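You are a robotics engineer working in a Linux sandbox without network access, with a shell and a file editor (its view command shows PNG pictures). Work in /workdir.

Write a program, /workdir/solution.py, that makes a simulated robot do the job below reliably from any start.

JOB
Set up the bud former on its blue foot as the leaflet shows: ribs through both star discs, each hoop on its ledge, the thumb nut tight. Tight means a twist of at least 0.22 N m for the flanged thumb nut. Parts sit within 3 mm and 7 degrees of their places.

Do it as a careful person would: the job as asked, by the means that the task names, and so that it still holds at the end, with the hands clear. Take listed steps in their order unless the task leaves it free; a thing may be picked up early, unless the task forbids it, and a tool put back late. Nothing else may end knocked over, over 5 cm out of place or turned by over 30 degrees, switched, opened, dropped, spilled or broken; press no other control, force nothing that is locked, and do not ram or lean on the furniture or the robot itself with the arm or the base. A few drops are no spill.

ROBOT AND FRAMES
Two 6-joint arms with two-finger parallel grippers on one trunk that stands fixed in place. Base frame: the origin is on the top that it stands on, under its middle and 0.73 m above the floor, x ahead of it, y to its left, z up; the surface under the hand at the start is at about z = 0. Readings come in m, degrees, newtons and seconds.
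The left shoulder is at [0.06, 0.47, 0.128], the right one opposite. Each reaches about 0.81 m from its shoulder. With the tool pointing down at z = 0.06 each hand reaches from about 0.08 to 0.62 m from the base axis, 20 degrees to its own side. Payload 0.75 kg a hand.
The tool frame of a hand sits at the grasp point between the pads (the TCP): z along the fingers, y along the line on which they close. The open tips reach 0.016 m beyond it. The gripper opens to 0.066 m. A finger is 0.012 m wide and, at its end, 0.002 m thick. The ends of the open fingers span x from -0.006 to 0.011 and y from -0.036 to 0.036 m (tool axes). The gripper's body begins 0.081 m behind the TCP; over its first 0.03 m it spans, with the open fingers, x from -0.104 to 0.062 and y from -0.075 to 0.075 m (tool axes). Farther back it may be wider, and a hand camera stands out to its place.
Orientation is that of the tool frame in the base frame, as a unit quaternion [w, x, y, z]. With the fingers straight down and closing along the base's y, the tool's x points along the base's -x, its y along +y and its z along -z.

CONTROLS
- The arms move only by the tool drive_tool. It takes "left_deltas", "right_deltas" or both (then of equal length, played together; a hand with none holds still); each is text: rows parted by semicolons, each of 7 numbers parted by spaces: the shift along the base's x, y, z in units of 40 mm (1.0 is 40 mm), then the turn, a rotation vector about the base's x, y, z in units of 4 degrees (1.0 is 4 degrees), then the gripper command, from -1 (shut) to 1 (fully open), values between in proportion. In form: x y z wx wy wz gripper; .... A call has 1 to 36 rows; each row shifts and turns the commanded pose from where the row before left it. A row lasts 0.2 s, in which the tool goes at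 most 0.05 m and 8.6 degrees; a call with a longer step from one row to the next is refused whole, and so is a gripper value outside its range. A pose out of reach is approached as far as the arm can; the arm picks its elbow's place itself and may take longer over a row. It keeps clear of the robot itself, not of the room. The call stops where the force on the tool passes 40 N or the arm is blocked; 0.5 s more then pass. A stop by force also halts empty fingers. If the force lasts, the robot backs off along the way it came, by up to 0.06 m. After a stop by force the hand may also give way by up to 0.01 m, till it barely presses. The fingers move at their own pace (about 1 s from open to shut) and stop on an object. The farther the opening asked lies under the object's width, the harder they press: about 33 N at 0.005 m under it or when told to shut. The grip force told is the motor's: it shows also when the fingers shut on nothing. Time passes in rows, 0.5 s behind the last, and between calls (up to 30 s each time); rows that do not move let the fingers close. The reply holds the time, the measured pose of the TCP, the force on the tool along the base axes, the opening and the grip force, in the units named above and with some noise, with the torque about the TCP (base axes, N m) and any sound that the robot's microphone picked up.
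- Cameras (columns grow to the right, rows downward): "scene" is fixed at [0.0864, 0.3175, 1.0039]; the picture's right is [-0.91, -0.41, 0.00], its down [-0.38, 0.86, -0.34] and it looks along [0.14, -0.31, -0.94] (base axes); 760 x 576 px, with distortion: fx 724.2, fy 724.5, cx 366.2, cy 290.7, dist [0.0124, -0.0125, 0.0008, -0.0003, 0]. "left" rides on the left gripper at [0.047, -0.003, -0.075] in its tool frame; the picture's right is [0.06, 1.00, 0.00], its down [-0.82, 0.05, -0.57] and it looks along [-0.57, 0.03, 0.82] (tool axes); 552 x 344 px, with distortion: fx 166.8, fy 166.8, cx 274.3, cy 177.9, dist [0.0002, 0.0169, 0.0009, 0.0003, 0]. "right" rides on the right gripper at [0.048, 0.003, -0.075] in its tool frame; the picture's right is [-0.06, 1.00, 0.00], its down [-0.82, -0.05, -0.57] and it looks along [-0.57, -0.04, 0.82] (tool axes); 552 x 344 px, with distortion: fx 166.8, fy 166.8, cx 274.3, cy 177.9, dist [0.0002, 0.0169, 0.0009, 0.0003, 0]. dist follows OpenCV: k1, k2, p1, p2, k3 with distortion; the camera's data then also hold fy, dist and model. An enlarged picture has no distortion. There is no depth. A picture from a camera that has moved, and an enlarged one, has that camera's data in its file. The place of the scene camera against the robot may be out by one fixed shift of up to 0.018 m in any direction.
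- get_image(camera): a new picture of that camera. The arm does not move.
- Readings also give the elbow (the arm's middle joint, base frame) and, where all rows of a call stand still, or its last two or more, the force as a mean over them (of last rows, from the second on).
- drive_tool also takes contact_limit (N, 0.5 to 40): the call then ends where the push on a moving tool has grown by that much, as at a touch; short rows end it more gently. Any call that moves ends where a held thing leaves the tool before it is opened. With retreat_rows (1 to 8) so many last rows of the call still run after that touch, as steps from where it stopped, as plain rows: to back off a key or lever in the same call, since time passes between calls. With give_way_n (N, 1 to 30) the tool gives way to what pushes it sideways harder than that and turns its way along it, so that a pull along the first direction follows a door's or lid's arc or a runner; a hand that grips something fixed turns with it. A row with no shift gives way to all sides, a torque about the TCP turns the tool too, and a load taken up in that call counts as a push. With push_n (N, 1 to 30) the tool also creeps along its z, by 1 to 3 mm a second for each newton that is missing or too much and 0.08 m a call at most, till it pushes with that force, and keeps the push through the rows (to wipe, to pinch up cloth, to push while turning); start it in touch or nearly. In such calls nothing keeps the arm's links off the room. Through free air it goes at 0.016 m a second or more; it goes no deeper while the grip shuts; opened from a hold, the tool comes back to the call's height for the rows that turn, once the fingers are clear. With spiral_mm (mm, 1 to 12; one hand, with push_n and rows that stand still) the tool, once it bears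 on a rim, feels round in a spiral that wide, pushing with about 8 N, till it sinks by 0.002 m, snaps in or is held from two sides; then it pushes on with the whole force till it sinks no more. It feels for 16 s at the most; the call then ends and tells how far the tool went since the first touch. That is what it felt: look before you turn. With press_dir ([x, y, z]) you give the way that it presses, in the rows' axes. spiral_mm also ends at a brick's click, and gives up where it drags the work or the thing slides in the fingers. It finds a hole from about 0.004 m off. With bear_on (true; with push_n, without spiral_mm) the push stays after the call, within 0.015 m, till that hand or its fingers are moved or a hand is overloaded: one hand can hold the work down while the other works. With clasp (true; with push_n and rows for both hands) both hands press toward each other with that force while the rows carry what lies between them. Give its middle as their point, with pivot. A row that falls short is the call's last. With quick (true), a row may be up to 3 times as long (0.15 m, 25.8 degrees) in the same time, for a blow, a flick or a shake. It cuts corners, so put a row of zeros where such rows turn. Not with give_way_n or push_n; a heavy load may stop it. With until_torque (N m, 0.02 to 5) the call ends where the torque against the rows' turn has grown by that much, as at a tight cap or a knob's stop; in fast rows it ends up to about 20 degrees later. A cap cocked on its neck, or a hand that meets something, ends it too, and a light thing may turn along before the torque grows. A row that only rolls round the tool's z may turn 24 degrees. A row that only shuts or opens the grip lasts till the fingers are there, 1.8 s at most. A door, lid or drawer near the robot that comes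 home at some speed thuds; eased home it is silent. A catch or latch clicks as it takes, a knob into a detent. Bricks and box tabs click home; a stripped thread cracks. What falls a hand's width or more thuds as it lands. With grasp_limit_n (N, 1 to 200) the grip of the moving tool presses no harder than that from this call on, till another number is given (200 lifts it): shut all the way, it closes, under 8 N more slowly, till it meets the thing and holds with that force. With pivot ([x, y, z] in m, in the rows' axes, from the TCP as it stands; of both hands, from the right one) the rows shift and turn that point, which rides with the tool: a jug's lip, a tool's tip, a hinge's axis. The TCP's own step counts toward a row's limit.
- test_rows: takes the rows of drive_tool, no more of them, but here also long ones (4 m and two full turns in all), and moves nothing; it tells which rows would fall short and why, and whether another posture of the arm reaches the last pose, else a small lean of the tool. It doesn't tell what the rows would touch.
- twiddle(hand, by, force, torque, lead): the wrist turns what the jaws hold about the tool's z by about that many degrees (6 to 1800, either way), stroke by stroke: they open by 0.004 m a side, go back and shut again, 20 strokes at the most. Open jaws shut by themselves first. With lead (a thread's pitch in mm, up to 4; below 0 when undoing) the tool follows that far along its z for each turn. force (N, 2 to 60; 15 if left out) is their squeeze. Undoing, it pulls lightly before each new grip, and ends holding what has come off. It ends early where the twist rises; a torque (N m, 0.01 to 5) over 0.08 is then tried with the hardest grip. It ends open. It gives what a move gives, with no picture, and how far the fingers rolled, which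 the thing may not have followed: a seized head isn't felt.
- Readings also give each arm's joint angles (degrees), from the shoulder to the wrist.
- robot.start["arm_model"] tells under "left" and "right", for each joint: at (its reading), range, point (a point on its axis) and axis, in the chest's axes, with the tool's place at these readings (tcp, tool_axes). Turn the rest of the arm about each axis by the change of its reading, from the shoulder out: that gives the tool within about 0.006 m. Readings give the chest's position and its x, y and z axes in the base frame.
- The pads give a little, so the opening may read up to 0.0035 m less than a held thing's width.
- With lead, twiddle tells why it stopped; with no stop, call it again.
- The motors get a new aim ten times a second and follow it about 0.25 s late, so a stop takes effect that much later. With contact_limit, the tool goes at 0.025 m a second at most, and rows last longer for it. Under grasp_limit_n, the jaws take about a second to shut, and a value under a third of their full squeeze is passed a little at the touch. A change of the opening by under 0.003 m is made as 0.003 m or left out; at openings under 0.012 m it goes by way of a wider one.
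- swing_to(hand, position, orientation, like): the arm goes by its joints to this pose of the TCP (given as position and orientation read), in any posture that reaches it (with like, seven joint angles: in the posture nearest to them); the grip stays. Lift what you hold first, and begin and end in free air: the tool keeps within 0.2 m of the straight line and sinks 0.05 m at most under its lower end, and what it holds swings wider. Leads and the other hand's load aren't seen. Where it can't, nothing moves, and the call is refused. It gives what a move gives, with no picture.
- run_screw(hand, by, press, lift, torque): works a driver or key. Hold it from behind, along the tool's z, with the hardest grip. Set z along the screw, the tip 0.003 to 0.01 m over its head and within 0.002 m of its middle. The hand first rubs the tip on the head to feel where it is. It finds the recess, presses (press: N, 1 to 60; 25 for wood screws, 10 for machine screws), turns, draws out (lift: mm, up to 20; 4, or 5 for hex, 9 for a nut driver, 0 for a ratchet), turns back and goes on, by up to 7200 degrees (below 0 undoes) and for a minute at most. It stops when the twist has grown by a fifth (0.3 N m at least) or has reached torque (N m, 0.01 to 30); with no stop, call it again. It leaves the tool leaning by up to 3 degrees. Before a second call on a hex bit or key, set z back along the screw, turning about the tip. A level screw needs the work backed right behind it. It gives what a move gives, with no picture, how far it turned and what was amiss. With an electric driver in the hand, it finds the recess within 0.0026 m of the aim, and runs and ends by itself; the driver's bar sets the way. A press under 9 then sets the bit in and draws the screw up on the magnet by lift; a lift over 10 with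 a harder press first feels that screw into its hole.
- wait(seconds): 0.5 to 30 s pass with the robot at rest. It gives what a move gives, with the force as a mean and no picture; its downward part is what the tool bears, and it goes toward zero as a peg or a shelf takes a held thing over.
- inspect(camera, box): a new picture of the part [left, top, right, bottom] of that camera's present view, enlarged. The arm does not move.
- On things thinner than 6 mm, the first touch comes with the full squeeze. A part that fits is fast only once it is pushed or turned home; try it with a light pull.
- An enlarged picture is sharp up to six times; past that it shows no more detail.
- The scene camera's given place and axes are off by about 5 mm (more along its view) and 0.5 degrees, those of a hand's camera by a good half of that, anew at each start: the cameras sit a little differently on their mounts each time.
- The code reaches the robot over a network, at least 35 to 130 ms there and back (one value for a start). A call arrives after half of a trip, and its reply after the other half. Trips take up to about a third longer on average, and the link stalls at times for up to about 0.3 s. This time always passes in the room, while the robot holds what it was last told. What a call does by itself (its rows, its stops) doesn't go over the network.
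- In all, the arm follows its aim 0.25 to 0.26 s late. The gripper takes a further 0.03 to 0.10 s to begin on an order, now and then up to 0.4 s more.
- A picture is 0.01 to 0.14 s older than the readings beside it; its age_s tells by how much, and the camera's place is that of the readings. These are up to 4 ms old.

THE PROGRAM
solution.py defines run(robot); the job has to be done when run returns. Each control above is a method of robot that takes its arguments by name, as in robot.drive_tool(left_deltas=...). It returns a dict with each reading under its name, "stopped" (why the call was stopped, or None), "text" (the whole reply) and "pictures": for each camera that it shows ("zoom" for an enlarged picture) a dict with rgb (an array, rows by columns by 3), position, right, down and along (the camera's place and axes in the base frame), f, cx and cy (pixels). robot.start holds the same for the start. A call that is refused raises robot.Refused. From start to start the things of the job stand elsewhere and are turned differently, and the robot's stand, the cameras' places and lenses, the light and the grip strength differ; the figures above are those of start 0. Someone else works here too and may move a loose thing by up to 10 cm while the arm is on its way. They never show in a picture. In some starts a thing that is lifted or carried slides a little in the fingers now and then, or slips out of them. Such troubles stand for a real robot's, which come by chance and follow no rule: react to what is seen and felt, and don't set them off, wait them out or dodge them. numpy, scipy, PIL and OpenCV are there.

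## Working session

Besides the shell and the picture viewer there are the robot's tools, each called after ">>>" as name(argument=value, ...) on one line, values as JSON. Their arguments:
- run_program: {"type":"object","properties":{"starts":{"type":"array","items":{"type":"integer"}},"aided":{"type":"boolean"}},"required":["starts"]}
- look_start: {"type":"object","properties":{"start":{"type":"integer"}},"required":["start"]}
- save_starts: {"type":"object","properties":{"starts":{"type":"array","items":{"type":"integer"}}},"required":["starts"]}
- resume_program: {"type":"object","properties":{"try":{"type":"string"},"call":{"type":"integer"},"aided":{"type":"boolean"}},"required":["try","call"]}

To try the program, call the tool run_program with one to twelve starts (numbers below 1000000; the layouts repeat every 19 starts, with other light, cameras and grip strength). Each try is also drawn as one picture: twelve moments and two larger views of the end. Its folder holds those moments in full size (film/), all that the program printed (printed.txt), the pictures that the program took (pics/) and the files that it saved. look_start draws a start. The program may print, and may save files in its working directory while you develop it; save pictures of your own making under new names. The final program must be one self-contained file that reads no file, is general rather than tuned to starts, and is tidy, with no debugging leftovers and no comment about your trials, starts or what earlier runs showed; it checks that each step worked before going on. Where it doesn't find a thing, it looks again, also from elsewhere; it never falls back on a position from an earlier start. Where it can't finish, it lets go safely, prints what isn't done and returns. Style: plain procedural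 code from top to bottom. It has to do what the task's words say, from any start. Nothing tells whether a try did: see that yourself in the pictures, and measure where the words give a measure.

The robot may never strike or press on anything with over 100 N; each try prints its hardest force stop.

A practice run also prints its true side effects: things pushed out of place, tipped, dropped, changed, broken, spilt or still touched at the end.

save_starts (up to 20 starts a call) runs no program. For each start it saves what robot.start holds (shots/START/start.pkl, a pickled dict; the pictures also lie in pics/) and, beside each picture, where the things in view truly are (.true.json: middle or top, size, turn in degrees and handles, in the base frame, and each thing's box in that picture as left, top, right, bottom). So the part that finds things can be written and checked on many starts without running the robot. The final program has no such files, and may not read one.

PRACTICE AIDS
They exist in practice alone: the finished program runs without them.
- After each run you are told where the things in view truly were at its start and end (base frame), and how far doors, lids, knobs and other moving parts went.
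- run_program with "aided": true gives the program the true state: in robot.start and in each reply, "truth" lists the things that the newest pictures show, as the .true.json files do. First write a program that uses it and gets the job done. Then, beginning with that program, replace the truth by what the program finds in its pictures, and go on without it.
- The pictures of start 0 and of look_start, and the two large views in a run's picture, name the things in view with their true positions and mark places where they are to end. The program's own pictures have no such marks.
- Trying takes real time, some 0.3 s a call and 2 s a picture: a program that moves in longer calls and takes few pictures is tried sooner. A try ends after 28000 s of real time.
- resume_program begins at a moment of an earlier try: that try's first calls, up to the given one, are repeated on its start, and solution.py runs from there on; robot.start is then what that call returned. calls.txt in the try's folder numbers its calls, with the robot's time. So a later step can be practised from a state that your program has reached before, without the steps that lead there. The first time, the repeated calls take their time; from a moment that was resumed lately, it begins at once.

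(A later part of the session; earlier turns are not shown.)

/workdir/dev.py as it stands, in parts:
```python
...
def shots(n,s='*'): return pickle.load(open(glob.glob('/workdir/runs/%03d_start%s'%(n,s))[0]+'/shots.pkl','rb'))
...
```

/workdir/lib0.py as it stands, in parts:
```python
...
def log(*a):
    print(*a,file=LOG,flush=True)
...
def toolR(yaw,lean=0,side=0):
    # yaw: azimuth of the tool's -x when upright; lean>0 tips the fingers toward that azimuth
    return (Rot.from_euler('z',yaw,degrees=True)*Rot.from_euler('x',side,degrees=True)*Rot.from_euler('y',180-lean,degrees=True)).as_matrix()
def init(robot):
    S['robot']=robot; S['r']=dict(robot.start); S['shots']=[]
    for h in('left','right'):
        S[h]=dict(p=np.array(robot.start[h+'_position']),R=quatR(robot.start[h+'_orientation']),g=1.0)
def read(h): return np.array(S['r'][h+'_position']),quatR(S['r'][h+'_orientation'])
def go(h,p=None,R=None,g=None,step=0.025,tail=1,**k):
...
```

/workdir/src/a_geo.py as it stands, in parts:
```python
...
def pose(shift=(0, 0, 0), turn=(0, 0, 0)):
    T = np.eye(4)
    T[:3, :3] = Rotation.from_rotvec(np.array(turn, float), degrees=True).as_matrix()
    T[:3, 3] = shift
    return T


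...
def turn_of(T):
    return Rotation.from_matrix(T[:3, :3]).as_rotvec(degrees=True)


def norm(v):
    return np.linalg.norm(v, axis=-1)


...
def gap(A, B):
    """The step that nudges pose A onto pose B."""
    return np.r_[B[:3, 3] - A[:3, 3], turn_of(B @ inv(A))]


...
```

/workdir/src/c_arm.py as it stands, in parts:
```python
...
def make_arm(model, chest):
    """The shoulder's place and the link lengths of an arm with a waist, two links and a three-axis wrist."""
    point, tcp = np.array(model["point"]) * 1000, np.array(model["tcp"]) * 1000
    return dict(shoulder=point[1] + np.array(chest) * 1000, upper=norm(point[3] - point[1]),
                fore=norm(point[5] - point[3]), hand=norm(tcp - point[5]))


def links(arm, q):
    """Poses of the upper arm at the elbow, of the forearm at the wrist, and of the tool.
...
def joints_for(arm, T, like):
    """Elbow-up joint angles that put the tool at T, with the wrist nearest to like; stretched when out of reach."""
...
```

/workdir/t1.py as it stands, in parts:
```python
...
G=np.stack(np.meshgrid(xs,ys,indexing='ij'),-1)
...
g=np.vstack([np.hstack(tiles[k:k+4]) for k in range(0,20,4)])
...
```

View /workdir/v/a.png

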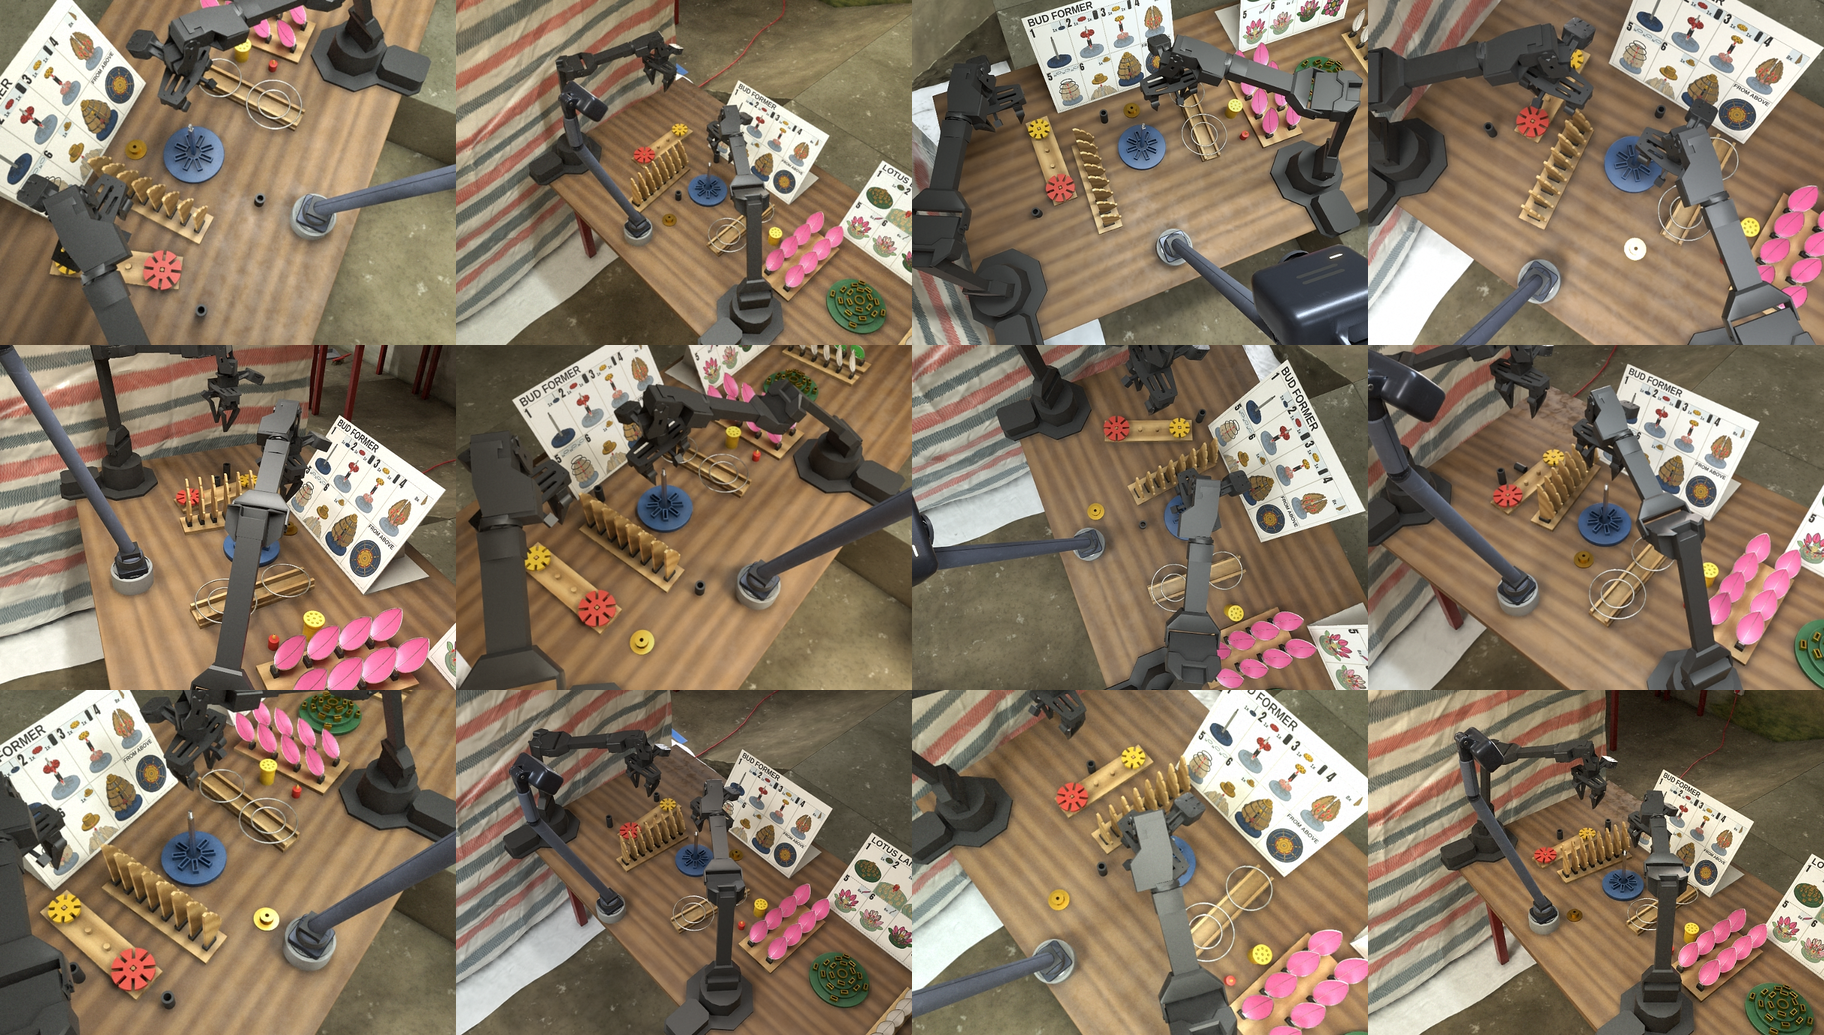

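```bash
cd /workdir && python3 t7.py 2>&1 | cut -c1-250; python3 - <<'E'
import pickle,numpy as np
np.set_printoptions(precision=0,suppress=True,linewidth=200)
A=[]
for s in range(19):
    st=pickle.load(open(f'shots/{s}/start.pkl','rb'))
    A.append(np.r_[np.array(st['left_position'])*1000,np.array(st['right_position'])*1000])
A=np.array(A);print(A.min(0),A.max(0))
print(st['left_orientation'],st['left_position'],st['left_joint angles'],st['left_contact_force'])
print(st.keys()); print({k:v for k,v in st['pictures']['left'].items() if k!='rgb'})
S=pickle.load(open('runs/006_start2/shots.pkl','rb'))
print({k:v for k,v in S[3]['pic'].items() if k!='rgb'})
E
cat exp.py | head -70; sed -n 1,12p runs/006_start2/calls.txt | cut -c1-200
```

```text
2 joint cost 12.5 [320.92 -28.84   0.07] rms [0.19 0.3  0.24 0.05 0.04 0.04]
2 joint+sag cost 9.4 [319.49 -28.15   0.14] rms [0.14 0.22 0.19 0.05 0.03 0.04]
   L [ 0.75 -0.08  0.35 -1.09  1.83  1.66  4.16  2.26  1.92 -0.14 -0.12  0.02  0.    0.02 -0.15  0.31  0.99  0.  ] 
   R [-0.16 -0.28  0.23  0.92 -0.41 -0.25  2.03  0.53 -0.49 -0.07  0.08 -0.    0.    0.01 -0.02  0.07  0.26  0.  ]
2 tool cost 799.5 [325.04 -36.14   0.93] rms [1.6  1.68 2.06 0.58 0.54 0.26]
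2 all cost 9.0 [319.51 -28.15   0.13] rms [0.14 0.22 0.19 0.05 0.03 0.04]
   L [ 0.76 -0.08  0.37 -1.1   1.82  0.45  4.15  2.32  1.84 -0.15 -0.13  1.24 -0.    0.02 -0.15  0.29  0.97 -0.  ] 
   R [-0.16 -0.28  0.23  0.92 -0.41 -0.07  2.02  0.52 -0.48 -0.08  0.09 -0.18 -0.    0.01 -0.02  0.07  0.26  0.  ]
17 joint cost 21.9 [318.86 -31.5   -0.13] rms [0.22 0.25 0.46 0.11 0.08 0.04]
17 joint+sag cost 20.4 [319.17 -32.4   -0.27] rms [0.16 0.23 0.46 0.1  0.08 0.04]
   L [ 3.21 -0.01  0.52 -7.13  1.8   2.47  1.34  1.96  1.37 -0.05  0.    0.02  0.   -0.05 -0.14 -0.14  0.27 -0.  ] 
   R [ 0.09 -0.25  0.11 -0.73  0.74 -0.77 -1.61 -0.89 -1.27 -0.07  0.04 -0.01 -0.    0.02 -0.    0.05  0.27  0.  ]
17 tool cost 3820.2 [324.7  -24.01  -1.34] rms [2.65 5.77 5.22 1.36 0.92 0.67]
17 all cost 20.0 [319.32 -32.45  -0.3 ] rms [0.16 0.23 0.46 0.11 0.08 0.04]
   L [ 3.22  0.01  0.5  -7.14  1.79  0.67  1.23  2.07  1.26 -0.06  0.01  1.86  0.   -0.05 -0.14 -0.15  0.27  0.  ] 
   R [ 0.07 -0.25  0.1  -0.73  0.74 -0.2  -1.63 -0.88 -1.27 -0.07  0.04 -0.57  0.    0.02  0.    0.05  0.27  0.  ]
2 left Nm/deg [-0.8  -0.7  -5.4  -0.26 -1.92  0.03] corr [-0.23 -0.38 -0.5  -0.33 -0.37  0.21] max [1.1  2.66 4.57 0.36 3.07 0.06] [-0.83 -1.95 -4.47 -0.33 -2.87 -0.08]
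2 right Nm/deg [-0.5  -0.76 -3.59 -0.21 -2.27 -0.08] corr [-0.21 -0.56 -0.38 -0.2  -0.48 -0.36] max [0.51 2.02 3.67 0.28 1.92 0.09] [-0.53 -1.32 -3.58 -0.34 -2.3  -0.07]
17 left Nm/deg [-0.66 -0.62 -3.19 -0.14 -2.18 -0.04] corr [-0.31 -0.35 -0.36 -0.2  -0.34 -0.26] max [0.78 2.19 3.82 0.36 2.21 0.08] [-0.6  -1.63 -3.89 -0.38 -2.9  -0.08]
17 right Nm/deg [-0.82 -0.92 -1.57 -0.33 -2.44 -0.05] corr [-0.37 -0.62 -0.2  -0.32 -0.51 -0.25] max [0.49 1.99 3.58 0.3  1.79 0.09] [-0.62 -1.04 -3.39 -0.33 -2.21 -0.07]
[ 271.  153.  218.  282. -121.  215.] [428. 363. 336. 353.   5. 266.]
[-0.004, 0.0, 1.0, 0.004] [0.3073, 0.1765, 0.2565] [49.8, 5.5, 0.0, 77.7, 0.1, 97.5, 49.8] [0.0, -0.2, 0.2]
dict_keys(['stopped', 'text', 'clock', 'left_position', 'left_orientation', 'left_contact_force', 'left_torque', 'left_grip_width', 'left_finger_force', 'left_joint angles', 'left_elbow', 'right_position', 'right_orientation', 'right_contact_force', 'right_torque', 'right_grip_width', 'right_finger_force', 'right_joint angles', 'right_elbow', 'chest position', 'chest axes', 'pictures', 'arm_model'])
{'position': array([0., 0., 0.]), 'right': array([-0.,  1.,  0.]), 'down': array([1., 0., 1.]), 'along': array([ 1.,  0., -1.]), 'f': 166.8, 'cx': 274.3, 'cy': 177.9, 'fy': 166.8, 'dist': array([0., 0., 0., 0., 0.]), 'model': 'radial', 'age_s': 0.052}
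{'position': array([ 0., -0.,  0.]), 'right': array([-1.,  1.,  0.]), 'down': array([1., 1., 0.]), 'along': array([ 0.,  0., -1.]), 'f': 569.1, 'cx': 266.8, 'cy': 110.1, 'age_s': 0.017}
def TT(p,R):
    T=np.eye(4);T[:3,:3]=R;T[:3,3]=np.array(p)*1000;return T
def run(robot):
    init(robot); t0=time.time(); log('t',t0)
    arms={h:make_arm(robot.start['arm_model'][h],(0,0,.128)) for h in('left','right')}
    F=np.array([0.322,-0.035,0.02])
    go('right',[0.25,-0.2,0.28]); go('left',[0.30,0.25,0.27])
    def aim(h,az,tilt,dist):
        a=np.array([np.cos(np.radians(az))*np.sin(np.radians(tilt)),np.sin(np.radians(az))*np.sin(np.radians(tilt)),-np.cos(np.radians(tilt))])
        lookfrom(h,F+[0,0,0.05]-a*dist,F+[0,0,0.05],roll=-8)
    aim('right',55,35,0.32); go('left',[0.33,0.12,0.24],toolR(-30,15))
    Q={h:joints_for(arms[h],TT(S[h]['p'],S[h]['R']),np.zeros(6)) for h in arms}
    data=[]
    def jstep(dq,n=1,tail=0):
        kw={}
        for h in arms:
            Q[h]=Q[h]+dq; T=links(arms[h],Q[h])[2]; g=gap(TT(S[h]['p'],S[h]['R']),T)/n
            S[h]['p']=T[:3,3]/1000;S[h]['R']=T[:3,:3]
            kw[h+'_deltas']="; ".join(["%f %f %f %f %f %f 1"%(*(g[:3]/40),*(g[3:]/4))]*n+["0 0 0 0 0 0 1"]*tail)
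        r=robot.drive_tool(**kw); S['r'].update(r)
        data.append((dq,dict(Q),{k:v for k,v in r.items() if k not in('text','pictures')}))
    for j in range(6):
        e=np.eye(6)[j]
        jstep(-e*1.5); jstep(e*2)
        for k in range(8): jstep(e*0.04)
        zoom('right',F+[0,0,0.04],0.1,'j%d'%j)
        for k in range(8):
            jstep(-e*0.2)
            if k%2: zoom('right',F+[0,0,0.04],0.1,'j%d'%j)
    pickle.dump(data,open('data.pkl','wb'))
    go('left',[0.30,0.25,0.27],toolR(0))
    for az,tilt,dist in ((20,35,0.30),(100,45,0.30),(130,35,0.3),(60,15,0.3),(60,60,0.3),(60,50,0.4),(-10,50,0.3)):
        aim('right',az,tilt,dist); zoom('right',F+[0,0,0.04],0.1,'p')
    go('right',[0.25,-0.25,0.28],toolR(0))
    for az,tilt,dist in ((-60,40,0.36),(-20,40,0.34),(-100,40,0.35),(-60,30,0.33),(-130,40,0.34),(-60,45,0.42)):
        aim('left',az,tilt,dist); zoom('left',F+[0,0,0.04],0.1,'p')
    log('t',time.time())
    save()
1 2.0 s drive_tool
2 4.0 s drive_tool
3 6.4 s drive_tool
4 8.3 s drive_tool
5 9.2 s drive_tool
6 10.0 s drive_tool
7 10.8 s drive_tool
8 11.6 s drive_tool
9 12.4 s drive_tool
10 13.2 s drive_tool
11 14.0 s drive_tool
12 14.8 s drive_tool
```

```bash
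cd /workdir && cat > t11.py <<'E'
from dev import *
st=pickle.load(open('shots/2/start.pkl','rb'))
arms={h:make_arm(st['arm_model'][h],(0,0,.128)) for h in('left','right')}
D=pickle.load(open(f'runs/006_start2/data.pkl','rb'))
h='left'
for i,d in enumerate(D[:56]):
    r=d[2];o=r[h+'_orientation'];T=np.eye(4);T[:3,:3]=Rotation.from_quat([*o[1:],o[0]]).as_matrix();T[:3,3]=np.array(r[h+'_position'])*1000
    q=joints_for(arms[h],T,d[1][h])
    if i%18 in(0,1,5,9,11,13,15,17): print(i,d[0].sum().round(2),'lag',d[1][h]-q,'F',r[h+'_contact_force'],r[h+'_torque'],r[h+'_joint angles'])
E
python3 t11.py; python3 -c "import mujoco" 2>&1 | tail -1; python3 -c "import matplotlib; print('mpl')" 2>&1 | tail -1
```

```text
0 -1.5 lag [-0.23  0.61 -0.49  0.29 -0.13 -0.  ] F [-6.0, 8.9, -4.7] [0.01, 0.07, 0.01] [56.4, 6.4, 0.0, 80.8, -6.1, 79.4, 25.6]
1 2.0 lag [ 0.09  0.45 -0.39  0.34 -0.12 -0.25] F [-7.8, 10.7, -5.7] [0.14, 0.2, 0.09] [54.8, 6.5, 0.0, 80.7, -6.1, 79.4, 25.4]
5 0.04 lag [ 0.1   0.31 -0.11  0.26 -0.18 -0.04] F [-3.6, 5.8, -1.2] [0.1, 0.21, -0.02] [54.7, 6.6, 0.0, 80.5, -6.2, 79.4, 25.6]
9 0.04 lag [ 0.09  0.31 -0.06  0.2  -0.13  0.01] F [-6.0, 6.9, -4.9] [0.0, 0.08, 0.01] [54.4, 6.6, 0.0, 80.4, -6.2, 79.4, 25.6]
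11 -0.2 lag [-0.21  0.28  0.06  0.29 -0.15 -0.12] F [-0.3, 2.0, 1.0] [0.26, 0.24, 0.05] [54.6, 6.6, 0.0, 80.3, -6.2, 79.3, 25.5]
13 -0.2 lag [-0.19  0.25  0.06  0.22 -0.14  0.06] F [0.2, 2.1, 0.4] [0.21, 0.26, 0.01] [55.0, 6.6, 0.0, 80.3, -6.2, 79.3, 25.7]
15 -0.2 lag [-0.04  0.25 -0.    0.16  0.05  0.14] F [-0.1, 0.9, 0.1] [0.04, 0.1, -0.03] [55.6, 6.7, 0.0, 80.3, -6.3, 79.2, 25.7]
17 -0.2 lag [-0.15  0.27 -0.07  0.13  0.08  0.07] F [0.5, -1.5, 2.6] [0.14, 0.22, 0.03] [55.8, 6.7, 0.0, 80.4, -6.3, 79.2, 25.6]
18 -1.5 lag [-0.01 -1.26  0.04 -0.08 -0.16  0.21] F [-0.9, 2.1, -7.4] [-0.35, -0.1, -0.04] [56.0, 6.7, 0.0, 80.3, -6.5, 79.4, 25.7]
19 2.0 lag [ 0.06  0.72  0.09 -0.16 -0.11  0.18] F [0.3, -0.1, 3.9] [0.33, 0.13, 0.03] [56.0, 6.7, 0.0, 80.3, -6.5, 79.3, 25.8]
23 0.04 lag [ 0.07  0.78 -0.1  -0.16  0.18  0.21] F [1.1, -2.0, 4.0] [0.33, 0.18, 0.03] [56.0, 6.8, 0.0, 80.5, -6.5, 79.1, 25.8]
27 0.04 lag [ 0.05  0.38  0.04 -0.06 -0.23  0.22] F [-4.4, 7.5, -3.9] [-0.22, -0.1, -0.04] [56.0, 7.3, 0.0, 80.4, -6.5, 79.3, 25.8]
29 -0.2 lag [ 0.11  0.02 -0.01 -0.15 -0.14  0.3 ] F [-4.6, 7.7, -4.7] [-0.14, -0.05, -0.03] [56.1, 7.3, 0.0, 80.4, -6.5, 79.3, 25.8]
31 -0.2 lag [ 0.04 -0.38 -0.    0.13 -0.07  0.09] F [-2.5, 2.5, -3.3] [-0.2, -0.21, 0.0] [56.0, 7.3, 0.0, 80.3, -6.4, 79.3, 25.8]
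33 -0.2 lag [ 0.07 -0.74 -0.04  0.04  0.    0.25] F [2.4, -2.0, -1.2] [0.0, 0.0, -0.04] [56.0, 7.3, 0.0, 80.3, -6.4, 79.3, 25.8]
35 -0.2 lag [ 0.06 -1.22  0.2   0.08 -0.13 -0.15] F [3.1, -7.0, 0.5] [0.32, 0.07, 0.08] [56.0, 7.3, 0.0, 80.2, -6.3, 79.3, 25.4]
36 -1.5 lag [ 0.08 -1.17 -0.23  0.08 -0.19 -0.11] F [-0.9, 1.3, -6.3] [-0.13, -0.06, -0.02] [56.0, 7.3, 0.0, 79.2, -6.3, 79.3, 25.4]
37 2.0 lag [ 0.08 -1.17  0.65  0.08 -0.14 -0.12] F [6.9, -12.0, 4.2] [0.24, 0.07, 0.08] [56.0, 7.3, 0.0, 80.3, -6.3, 79.3, 25.4]
41 0.04 lag [-0.01 -1.01  0.2   0.24 -0.01 -0.31] F [7.9, -12.5, 5.7] [0.31, 0.2, 0.02] [56.0, 7.2, 0.0, 80.8, -6.3, 79.3, 25.4]
45 0.04 lag [-0.01 -0.96  0.15  0.24  0.16 -0.29] F [2.1, -0.7, -2.5] [-0.28, -0.13, -0.02] [56.0, 7.1, 0.0, 81.0, -6.3, 79.1, 25.4]
47 -0.2 lag [ 0.01 -0.89 -0.24  0.15  0.   -0.28] F [2.6, -3.6, -1.0] [0.16, 0.04, 0.06] [56.0, 7.1, 0.0, 81.0, -6.3, 79.3, 25.4]
49 -0.2 lag [ 0.08 -0.99 -0.37  0.06  0.06 -0.1 ] F [2.7, -4.6, -0.5] [0.23, 0.25, 0.02] [56.1, 7.0, 0.0, 80.8, -6.4, 79.1, 25.5]
51 -0.2 lag [ 0.06 -0.87 -0.4   0.11  0.06 -0.14] F [-1.1, 2.0, -5.4] [-0.15, -0.11, -0.02] [56.1, 7.0, 0.0, 80.4, -6.4, 79.1, 25.5]
53 -0.2 lag [ 0.07 -0.8  -0.47  0.05  0.24 -0.06] F [-1.7, 3.0, -6.3] [-0.09, -0.09, -0.05] [56.0, 7.0, 0.0, 80.0, -6.4, 79.1, 25.5]
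54 -1.5 lag [ 0.07 -0.76 -0.44 -0.13  0.23 -0.13] F [-1.7, 2.5, -6.6] [-0.05, -0.19, -0.03] [56.0, 7.0, 0.0, 79.9, -5.0, 79.1, 25.5]
55 2.0 lag [ 0.02 -0.86  0.05  0.57 -0.05 -0.04] F [0.5, -0.5, -2.5] [-0.12, 0.06, 0.02] [56.0, 6.9, 0.0, 79.6, -6.5, 79.2, 25.6]
ModuleNotFoundError: No module named 'matplotlib'
```

```bash
cd /workdir && python3 - <<'E'
import re
s=open('src/a_geo.py').read()
s=s.replace('''    T = np.eye(4)
    T[:3, :3] = Rotation.from_rotvec(np.array(turn, float), degrees=True).as_matrix()
    T[:3, 3] = shift
    return T
''','''    T = np.eye(4)
    T[:3, :3] = cv2.Rodrigues(np.radians(np.array(turn, float)))[0]
    T[:3, 3] = shift
    return T
''')
s=s.replace('''    return Rotation.from_matrix(T[:3, :3]).as_rotvec(degrees=True)
''','''    axis = np.array([T[2, 1] - T[1, 2], T[0, 2] - T[2, 0], T[1, 0] - T[0, 1]]) / 2
    return np.degrees(axis if norm(axis) < 1e-3 and np.trace(T) > 3 else cv2.Rodrigues(T[:3, :3].copy())[0][:, 0])
''')
s=s.replace("return np.linalg.norm(v, axis=-1)","return np.sqrt(np.square(v).sum(-1))")
open('src/a_geo.py','w').write(s)
E
cat > exp.py <<'E'
def TT(p,R):
    T=np.eye(4);T[:3,:3]=R;T[:3,3]=np.array(p)*1000;return T
def run(robot):
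    init(robot); t0=time.time()
    arms={h:make_arm(robot.start['arm_model'][h],(0,0,.128)) for h in('left','right')}
    go('right',[0.30,-0.12,0.2],toolR(55,10)); go('left',[0.33,0.1,0.22],toolR(-55,35))
    Q={h:joints_for(arms[h],TT(S[h]['p'],S[h]['R']),np.zeros(6)) for h in arms}
    Q0=dict(Q)
    data=[]
    def rec(tag,r):
        S['r'].update(r)
        data.append((tag,r['clock'],{h:(Q[h].copy(),joints_for(arms[h],TT(*read(h)),Q[h]),np.r_[r[h+'_contact_force'],r[h+'_torque']]) for h in arms}))
    def play(tag,offs):
        kw={h+'_deltas':[] for h in arms}
        for o in offs:
          for h in arms:
            Q[h]=Q0[h]+o; T=links(arms[h],Q[h])[2]; g=gap(TT(S[h]['p'],S[h]['R']),T)
            S[h]['p']=T[:3,3]/1000;S[h]['R']=T[:3,:3]
            kw[h+'_deltas'].append("%.8f %.8f %.8f %.8f %.8f %.8f 1"%(*(g[:3]/40),*(g[3:]/4)))
        r=robot.drive_tool(**{k:"; ".join(v) for k,v in kw.items()}); rec(tag,r); return r
    r=play('init',[np.zeros(6)]); log(r['text'])
    for k in range(24): rec('wait',robot.wait(seconds=0.5))
    r=robot.test_rows(left_deltas="0 0 0 0 0 0 1"); log(r)
    for k in range(3):
        r=robot.get_image(camera='left'); log({k:v for k,v in r.items() if k!='pictures'})
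    for k in range(12): play('zero',[np.zeros(6)])
    db=np.array([.25,.95,.4,.3,.4,.35]); rng=np.random.default_rng(0)
    for amp in (1.5,3):
      for n in (6,12):
        for k in range(8):
            c=rng.normal(size=6)*0.3
            play(f'dith{amp}_{n}',[c+db*amp*(1-i/n)*(-1)**i for i in range(n+1)])
    for k in range(8):
        c=rng.normal(size=6)*0.3
        play('plain',[c]*7)
    pickle.dump(data,open('data.pkl','wb'))
E
cat lib0.py src/a_geo.py src/c_arm.py exp.py > solution.py
```

```text
(no output)
```

>>> run_program(starts=[2])

```text
start 2: the program crashed; ended at 83 s after 60 calls; force stops 0; side effects: none; picture: runs/007_start2/film.png
truly, at the start (base frame, m): plywood rib middle [0.129, 0.134, 0.082], turned -92.0 degrees; plywood rib middle [0.165, 0.133, 0.082], turned -92.0 degrees; plywood rib middle [0.201, 0.132, 0.082], turned -92.0 degrees; plywood rib middle [0.237, 0.131, 0.082], turned -92.0 degrees; plywood rib middle [0.273, 0.13, 0.082], turned -92.0 degrees; plywood rib middle [0.309, 0.129, 0.082], turned -92.0 degrees; plywood rib middle [0.345, 0.128, 0.082], turned -92.0 degrees; plywood rib middle [0.381, 0.127, 0.082], turned -92.0 degrees; short sleeve middle [0.233, 0.332, 0.018], turned -118.0 degrees; wide star disc middle [0.278, 0.245, 0.028], turned -179.0 degrees; long sleeve middle [0.453, 0.047, 0.026], turned 33.0 degrees; narrow star disc middle [0.483, 0.25, 0.028], turned -179.0 degrees; large former hoop middle [0.284, -0.223, 0.03], turned 176.0 degrees; middle former hoop middle [0.441, -0.233, 0.03], turned 176.0 degrees; small former hoop middle [0.284, -0.223, 0.03], turned 176.0 degrees; flanged thumb nut middle [0.454, -0.048, 0.01], turned -89.0 degrees
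truly, at the end (base frame, m): plywood rib middle [0.129, 0.134, 0.082], turned -92.0 degrees; plywood rib middle [0.165, 0.133, 0.082], turned -92.0 degrees; plywood rib middle [0.201, 0.132, 0.082], turned -92.0 degrees; plywood rib middle [0.237, 0.131, 0.082], turned -92.0 degrees; plywood rib middle [0.273, 0.13, 0.082], turned -92.0 degrees; plywood rib middle [0.309, 0.129, 0.082], turned -92.0 degrees; plywood rib middle [0.345, 0.128, 0.082], turned -92.0 degrees; plywood rib middle [0.381, 0.127, 0.082], turned -92.0 degrees; short sleeve middle [0.233, 0.332, 0.018], turned -118.0 degrees; wide star disc middle [0.278, 0.245, 0.028], turned -179.0 degrees; long sleeve middle [0.453, 0.047, 0.026], turned 33.0 degrees; narrow star disc middle [0.483, 0.25, 0.028], turned -179.0 degrees; large former hoop middle [0.284, -0.223, 0.03], turned 176.0 degrees; middle former hoop middle [0.441, -0.233, 0.03], turned 176.0 degrees; small former hoop middle [0.284, -0.223, 0.03], turned 176.0 degrees; flanged thumb nut middle [0.454, -0.048, 0.01], turned -89.0 degrees
Traceback (most recent call last):
  File "solution.py", line 258, in run
    play(f'dith{amp}_{n}',[c+db*amp*(1-i/n)*(-1)**i for i in range(n+1)])
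    ~~~~^^^^^^^^^^^^^^^^^^^^^^^^^^^^^^^^^^^^^^^^^^^^^^^^^^^^^^^^^^^^^^^^^
  File "solution.py", line 246, in play
    r=robot.drive_tool(**{k:"; ".join(v) for k,v in kw.items()}); rec(tag,r); return r
Refused: row 2 steps farther than a row can; nothing moved
```

```bash
cd /workdir && cat runs/007_start2/log.txt | cut -c1-900 | tail -22; sed -i 's/for amp in (1.5,3)/for amp in (1.2,2)/' exp.py && cat lib0.py src/a_geo.py src/c_arm.py exp.py > solution.py
```

```text
left_torque: [0.28, 0.25, 0.01]
left_grip_width: 0.0661
left_finger_force: 0.1
left_joint angles: [53.3, -1.3, 0.0, 100.8, 2.0, 46.8, -2.6]
left_elbow: [0.0911, 0.428, 0.4289]
right_position: [0.3015, -0.121, 0.1938]
right_orientation: [0.06, -0.46, 0.885, 0.041]
right_contact_force: [7.1, 8.8, 1.7]
right_mean force: [6.87, 9.08, 1.43]
right_torque: [-0.2, 0.02, 0.0]
right_grip_width: 0.0661
right_finger_force: 0.1
right_joint angles: [54.9, 7.2, 0.0, 87.8, 1.0, 76.7, -0.3]
right_elbow: [0.1162, -0.391, 0.4181]
left joints allow a turn about the tool's z of: [170.0, -170.0]
right joints allow a turn about the tool's z of: [170.0, -170.0]
chest position: [0.0, 0.0001, 0.1279]
chest axes: [[1.0, 0.0, 0.0], [0.0, 1.0, 0.0], [0.0, 0.0, 1.0]]
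{'stopped': None, 'text': 'every row is in reach', 'every row is in reach': '', 'pictures': {}}
{'stopped': None, 'text': 'taken', 'taken': ''}
{'stopped': None, 'text': 'taken', 'taken': ''}
{'stopped': None, 'text': 'taken', 'taken': ''}
```

>>> run_program(starts=[2])

```text
start 2: the program ran to its end; ended at 141 s after 83 calls; force stops 0; side effects: none; picture: runs/008_start2/film.png
truly, at the start (base frame, m): plywood rib middle [0.129, 0.134, 0.082], turned -92.0 degrees; plywood rib middle [0.165, 0.133, 0.082], turned -92.0 degrees; plywood rib middle [0.201, 0.132, 0.082], turned -92.0 degrees; plywood rib middle [0.237, 0.131, 0.082], turned -92.0 degrees; plywood rib middle [0.273, 0.13, 0.082], turned -92.0 degrees; plywood rib middle [0.309, 0.129, 0.082], turned -92.0 degrees; plywood rib middle [0.345, 0.128, 0.082], turned -92.0 degrees; plywood rib middle [0.381, 0.127, 0.082], turned -92.0 degrees; short sleeve middle [0.233, 0.332, 0.018], turned -118.0 degrees; wide star disc middle [0.278, 0.245, 0.028], turned -179.0 degrees; long sleeve middle [0.453, 0.047, 0.026], turned 33.0 degrees; narrow star disc middle [0.483, 0.25, 0.028], turned -179.0 degrees; large former hoop middle [0.284, -0.223, 0.03], turned 176.0 degrees; middle former hoop middle [0.441, -0.233, 0.03], turned 176.0 degrees; small former hoop middle [0.284, -0.223, 0.03], turned 176.0 degrees; flanged thumb nut middle [0.454, -0.048, 0.01], turned -89.0 degrees
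truly, at the end (base frame, m): plywood rib middle [0.129, 0.134, 0.082], turned -92.0 degrees; plywood rib middle [0.165, 0.133, 0.082], turned -92.0 degrees; plywood rib middle [0.201, 0.132, 0.082], turned -92.0 degrees; plywood rib middle [0.237, 0.131, 0.082], turned -92.0 degrees; plywood rib middle [0.273, 0.13, 0.082], turned -92.0 degrees; plywood rib middle [0.309, 0.129, 0.082], turned -92.0 degrees; plywood rib middle [0.345, 0.128, 0.082], turned -92.0 degrees; plywood rib middle [0.381, 0.127, 0.082], turned -92.0 degrees; short sleeve middle [0.233, 0.332, 0.018], turned -118.0 degrees; wide star disc middle [0.278, 0.245, 0.028], turned -179.0 degrees; long sleeve middle [0.453, 0.047, 0.026], turned 33.0 degrees; narrow star disc middle [0.483, 0.25, 0.028], turned -179.0 degrees; large former hoop middle [0.284, -0.223, 0.03], turned 176.0 degrees; middle former hoop middle [0.441, -0.233, 0.03], turned 176.0 degrees; small former hoop middle [0.284, -0.223, 0.03], turned 176.0 degrees; flanged thumb nut middle [0.454, -0.048, 0.01], turned -89.0 degrees
```

```bash
cd /workdir && cat > t11.py <<'E'
from dev import *
st=pickle.load(open('shots/2/start.pkl','rb'))
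arms={h:make_arm(st['arm_model'][h],(0,0,.128)) for h in('left','right')}
D=pickle.load(open(f'runs/008_start2/data.pkl','rb'))
h='left'
for tag,t,d in D[:37:2]:
    c,q,f=d[h]; print(tag,t,q-c,gap(links(arms[h],c)[2],links(arms[h],q)[2])[:3],f)
for h in arms:
  for tg in ('dith1.2_6','dith1.2_12','dith2_6','dith2_12','plain'):
    E=np.array([d[h][1]-d[h][0] for tag,t,d in D if tag==tg]); G=np.array([gap(links(arms[h],d[h][0])[2],links(arms[h],d[h][1])[2])[:3] for tag,t,d in D if tag==tg])
    print(h,tg,'mean',E.mean(0),'sd',E.std(0),'xyz',G.mean(0),G.std(0))
print([t for _,t,_ in D[36:]])
E
python3 t11.py
```

```text
init 6.1 [ 0.13  0.84 -0.25 -0.48  0.4   0.14] [ 0.5 -1.  -5.7] [ 6.8  -7.7   3.    0.31  0.2   0.02]
wait 8.2 [ 0.11  0.81 -0.19 -0.47  0.37  0.12] [ 0.3 -0.9 -5.8] [ 5.6  -6.1   1.9   0.28  0.09  0.  ]
wait 10.4 [ 0.15  0.74 -0.12 -0.63  0.32  0.24] [ 0.1 -0.8 -5.7] [ 5.6  -5.9   0.8   0.21  0.12  0.04]
wait 12.6 [ 0.15  0.7  -0.04 -0.63  0.29  0.23] [-0.1 -0.6 -5.8] [ 4.8  -6.8   0.3   0.23  0.11  0.01]
wait 14.7 [ 0.14  0.67 -0.03 -0.63  0.3   0.23] [-0.2 -0.5 -5.7] [ 4.4 -4.7  1.4  0.2  0.1  0. ]
wait 16.9 [ 0.12  0.64 -0.03 -0.6   0.34  0.19] [-0.4 -0.5 -5.5] [ 4.   -4.6   0.1   0.14  0.08 -0.01]
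wait 19.0 [ 0.08  0.63 -0.06 -0.57  0.37  0.14] [-0.6 -0.6 -5.3] [ 3.2  -4.2  -0.1   0.14  0.05  0.  ]
wait 21.2 [ 0.04  0.56  0.02 -0.48  0.26  0.05] [-0.7 -0.6 -5.1] [ 2.9  -3.9   0.2   0.09  0.03  0.01]
wait 23.4 [ 0.04  0.56 -0.01 -0.48  0.3   0.05] [-0.7 -0.6 -4.9] [ 2.5  -4.4  -1.1   0.09  0.02  0.03]
wait 25.5 [ 0.14  0.56 -0.02 -0.76  0.24  0.45] [-0.5 -0.7 -4.8] [ 2.1  -2.4  -0.7   0.09  0.03  0.03]
wait 27.7 [ 0.09  0.47  0.09 -0.61  0.1   0.23] [-0.6 -0.6 -4.6] [ 1.8  -3.    0.    0.05  0.01  0.02]
wait 29.8 [ 0.09  0.47  0.07 -0.61  0.12  0.23] [-0.6 -0.6 -4.5] [ 1.7  -2.   -0.6   0.08  0.06  0.05]
wait 32.0 [ 0.08  0.45  0.06 -0.6   0.16  0.21] [-0.7 -0.6 -4.3] [ 1.8  -3.1   0.1   0.04  0.01  0.01]
zero 33.9 [ 0.1   0.42  0.04 -0.62  0.21  0.23] [-0.7 -0.4 -4. ] [ 0.7  -2.6   0.1   0.02  0.05  0.  ]
zero 35.5 [ 0.1   0.41  0.03 -0.62  0.23  0.23] [-0.7 -0.4 -3.9] [ 2.3  -2.5  -0.9   0.03  0.04  0.  ]
zero 37.1 [ 0.1   0.41 -0.01 -0.61  0.27  0.23] [-0.7 -0.4 -3.7] [ 1.9  -1.9   0.    0.05  0.    0.01]
zero 38.7 [ 0.08  0.39 -0.01 -0.6   0.28  0.21] [-0.8 -0.4 -3.6] [ 1.4  -2.1  -1.    0.05  0.02 -0.01]
zero 40.2 [ 0.01  0.37 -0.01 -0.55  0.3   0.11] [-1.2 -0.6 -3.5] [ 0.8  -2.7   0.3   0.05 -0.01  0.01]
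zero 41.8 [ 0.01  0.37 -0.02 -0.55  0.32  0.11] [-1.2 -0.6 -3.4] [ 0.6  -1.5  -0.5   0.01  0.02  0.01]
left dith1.2_6 mean [ 0.23  0.27  0.05 -0.86  0.29  0.68] sd [0.1  0.16 0.17 0.2  0.14 0.22] xyz [-0.61  0.22 -3.07] [0.69 0.63 1.37]
left dith1.2_12 mean [ 0.23  0.24 -0.2  -0.84  0.5   0.67] sd [0.09 0.26 0.16 0.12 0.1  0.17] xyz [-0.43  0.06 -1.4 ] [0.46 0.86 2.36]
left dith2_6 mean [ 0.19  0.48 -0.25 -0.86  0.61  0.65] sd [0.13 0.14 0.15 0.16 0.11 0.24] xyz [-0.58 -0.39 -3.12] [1.   0.58 1.17]
left dith2_12 mean [ 0.27  0.45 -0.17 -0.94  0.52  0.83] sd [0.09 0.14 0.08 0.25 0.15 0.3 ] xyz [-0.26 -0.06 -3.38] [0.49 0.55 1.29]
left plain mean [ 0.26  0.58 -0.08 -0.82  0.47  0.54] sd [0.14 0.29 0.11 0.26 0.18 0.26] xyz [-0.06  0.06 -4.95] [0.52 1.05 2.45]
right dith1.2_6 mean [-0.49  0.33 -0.33  1.05  0.89 -0.82] sd [0.06 0.16 0.11 0.11 0.12 0.14] xyz [-0.69 -1.16 -1.  ] [0.33 0.41 1.24]
right dith1.2_12 mean [-0.56  0.19 -0.35  1.12  0.84 -0.96] sd [0.05 0.25 0.08 0.12 0.11 0.14] xyz [-0.42 -1.24  0.19] [0.51 0.56 1.77]
right dith2_6 mean [-0.52  0.5  -0.45  1.05  0.96 -0.88] sd [0.09 0.16 0.13 0.08 0.13 0.12] xyz [-0.29 -0.96 -1.61] [0.51 0.5  1.26]
right dith2_12 mean [-0.42  0.49 -0.55  0.99  0.92 -0.81] sd [0.09 0.11 0.12 0.04 0.13 0.14] xyz [-0.41 -0.2  -0.91] [0.64 0.61 0.97]
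right plain mean [-0.52  0.73 -0.53  1.14  0.94 -1.04] sd [0.07 0.3  0.15 0.18 0.13 0.2 ] xyz [-0.13 -0.21 -2.83] [1.05 0.68 2.35]
[41.8, 43.8, 45.9, 47.9, 49.9, 51.9, 53.9, 55.9, 57.8, 61.0, 64.2, 67.4, 70.6, 73.8, 77.0, 80.2, 83.4, 85.4, 87.4, 89.4, 91.3, 93.3, 95.3, 97.4, 99.4, 102.6, 105.9, 109.1, 112.3, 115.5, 118.7, 121.9, 125.1, 127.0, 129.1, 131.0, 133.0, 135.0, 137.0, 139.0, 141.0]
```

```bash
cd /workdir && cat > exp.py <<'E'
def TT(p,R):
    T=np.eye(4);T[:3,:3]=R;T[:3,3]=np.array(p)*1000;return T
def run(robot):
    init(robot); t0=time.time()
    arms={h:make_arm(robot.start['arm_model'][h],(0,0,.128)) for h in('left','right')}
    for h in arms: S[h]['R']=toolR(0)
    go('right',[0.30,-0.12,0.2],toolR(55,10)); go('left',[0.33,0.1,0.24],toolR(-55,15))
    Q={h:joints_for(arms[h],TT(S[h]['p'],S[h]['R']),np.zeros(6)) for h in arms}
    Q0=dict(Q)
    data=[]
    def rec(tag,r,extra=None):
        S['r'].update(r)
        data.append((tag,r['clock'],{h:(Q[h].copy(),joints_for(arms[h],TT(*read(h)),Q[h]),np.r_[r.get(h+'_mean force',r[h+'_contact_force']),r[h+'_torque']],r[h+'_joint angles']) for h in arms},extra))
    def play(tag,offs,extra=None):
        kw={h+'_deltas':[] for h in arms}
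        for o in offs:
          for h in arms:
            Q[h]=Q0[h]+o; T=links(arms[h],Q[h])[2]; g=gap(TT(S[h]['p'],S[h]['R']),T)
            S[h]['p']=T[:3,3]/1000;S[h]['R']=T[:3,:3]
            kw[h+'_deltas'].append("%.8f %.8f %.8f %.8f %.8f %.8f -1"%(*(g[:3]/40),*(g[3:]/4)))
        r=robot.drive_tool(**{k:"; ".join(v) for k,v in kw.items()}); rec(tag,r,extra); return r
    r=play('init',[np.zeros(6)]*3)
    db=np.array([.25,.8,.4,.3,.4,.35]); rng=np.random.default_rng(0)
    for n in (1,3):
        for k in range(70):
            a=rng.uniform(0.3,3.0 if n==1 else 2.2,size=6)*db*rng.choice([-1,1],6)
            play(f'p{n}',[a]*n+[np.zeros(6)],a)
    pickle.dump(data,open('data.pkl','wb'))
    go('left',[0.30,0.3,0.27],toolR(0))
    go('right',[0.17,-0.06,0.2],toolR(70,10))
    for z in (0.06,0.04,0.03,0.025,0.02,0.016,0.012,0.008,0.004,0,-0.004,-0.008,-0.012,-0.008,0,0.008,0.016,0.024,0.032,0.1):
        r=go('right',[0.17,-0.06,z],tail=3); log(z,r['right_position'],r.get('right_mean force'),r['right_torque'])
E
cat lib0.py src/a_geo.py src/c_arm.py exp.py > solution.py
```

```text
(no output)
```

>>> run_program(starts=[2,17])

```text
start 2: the program ran to its end; ended at 210 s after 165 calls; force stops 1, the hardest at 48 N; side effects: none; picture: runs/009_start2/film.png
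truly, at the start (base frame, m): plywood rib middle [0.129, 0.134, 0.082], turned -92.0 degrees; plywood rib middle [0.165, 0.133, 0.082], turned -92.0 degrees; plywood rib middle [0.201, 0.132, 0.082], turned -92.0 degrees; plywood rib middle [0.237, 0.131, 0.082], turned -92.0 degrees; plywood rib middle [0.273, 0.13, 0.082], turned -92.0 degrees; plywood rib middle [0.309, 0.129, 0.082], turned -92.0 degrees; plywood rib middle [0.345, 0.128, 0.082], turned -92.0 degrees; plywood rib middle [0.381, 0.127, 0.082], turned -92.0 degrees; short sleeve middle [0.233, 0.332, 0.018], turned -118.0 degrees; wide star disc middle [0.278, 0.245, 0.028], turned -179.0 degrees; long sleeve middle [0.453, 0.047, 0.026], turned 33.0 degrees; narrow star disc middle [0.483, 0.25, 0.028], turned -179.0 degrees; large former hoop middle [0.284, -0.223, 0.03], turned 176.0 degrees; middle former hoop middle [0.441, -0.233, 0.03], turned 176.0 degrees; small former hoop middle [0.284, -0.223, 0.03], turned 176.0 degrees; flanged thumb nut middle [0.454, -0.048, 0.01], turned -89.0 degrees
truly, at the end (base frame, m): plywood rib middle [0.129, 0.134, 0.082], turned -92.0 degrees; plywood rib middle [0.165, 0.133, 0.082], turned -92.0 degrees; plywood rib middle [0.201, 0.132, 0.082], turned -92.0 degrees; plywood rib middle [0.237, 0.131, 0.082], turned -92.0 degrees; plywood rib middle [0.273, 0.13, 0.082], turned -92.0 degrees; plywood rib middle [0.309, 0.129, 0.082], turned -92.0 degrees; plywood rib middle [0.345, 0.128, 0.082], turned -92.0 degrees; plywood rib middle [0.381, 0.127, 0.082], turned -92.0 degrees; short sleeve middle [0.233, 0.332, 0.018], turned -118.0 degrees; wide star disc middle [0.278, 0.245, 0.028], turned -179.0 degrees; long sleeve middle [0.453,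 0.047, 0.026], turned 33.0 degrees; narrow star disc middle [0.483, 0.25, 0.028], turned -179.0 degrees; large former hoop middle [0.284, -0.223, 0.03], turned 176.0 degrees; middle former hoop middle [0.441, -0.233, 0.03], turned 176.0 degrees; small former hoop middle [0.284, -0.223, 0.03], turned 176.0 degrees; flanged thumb nut middle [0.454, -0.048, 0.01], turned -89.0 degrees

start 17: the program ran to its end; ended at 204 s after 165 calls; force stops 1, the hardest at 50 N; side effects: none; picture: runs/009_start17/film.png
truly, at the start (base frame, m): plywood rib middle [0.196, 0.129, 0.082], turned -88.0 degrees; plywood rib middle [0.232, 0.13, 0.082], turned -88.0 degrees; plywood rib middle [0.268, 0.131, 0.082], turned -88.0 degrees; plywood rib middle [0.304, 0.132, 0.082], turned -88.0 degrees; plywood rib middle [0.34, 0.133, 0.082], turned -88.0 degrees; plywood rib middle [0.376, 0.134, 0.082], turned -88.0 degrees; plywood rib middle [0.412, 0.135, 0.082], turned -88.0 degrees; plywood rib middle [0.448, 0.136, 0.082], turned -88.0 degrees; short sleeve middle [0.19, 0.337, 0.018], turned -27.0 degrees; wide star disc middle [0.273, 0.271, 0.028], turned 177.0 degrees; long sleeve middle [0.469, -0.029, 0.026], turned -52.0 degrees; narrow star disc middle [0.478, 0.26, 0.028], turned 177.0 degrees; large former hoop middle [0.278, -0.228, 0.03], turned -180.0 degrees; middle former hoop middle [0.436, -0.226, 0.03], turned -180.0 degrees; small former hoop middle [0.278, -0.228, 0.03], turned -180.0 degrees; flanged thumb nut middle [0.45, 0.046, 0.01], turned 175.0 degrees
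truly, at the end (base frame, m): plywood rib middle [0.196, 0.129, 0.082], turned -88.0 degrees; plywood rib middle [0.232, 0.13, 0.082], turned -88.0 degrees; plywood rib middle [0.268, 0.131, 0.082], turned -88.0 degrees; plywood rib middle [0.304, 0.132, 0.082], turned -88.0 degrees; plywood rib middle [0.34, 0.133, 0.082], turned -88.0 degrees; plywood rib middle [0.376, 0.134, 0.082], turned -88.0 degrees; plywood rib middle [0.412, 0.135, 0.082], turned -88.0 degrees; plywood rib middle [0.448, 0.136, 0.082], turned -88.0 degrees; short sleeve middle [0.19, 0.337, 0.018], turned -27.0 degrees; wide star disc middle [0.273, 0.271, 0.028], turned 177.0 degrees; long sleeve middle [0.469, -0.029, 0.026], turned -52.0 degrees; narrow star disc middle [0.478, 0.26, 0.028], turned 177.0 degrees; large former hoop middle [0.278, -0.228, 0.03], turned -180.0 degrees; middle former hoop middle [0.436, -0.226, 0.03], turned -180.0 degrees; small former hoop middle [0.278, -0.228, 0.03], turned -180.0 degrees; flanged thumb nut middle [0.45, 0.046, 0.01], turned 175.0 degrees
```

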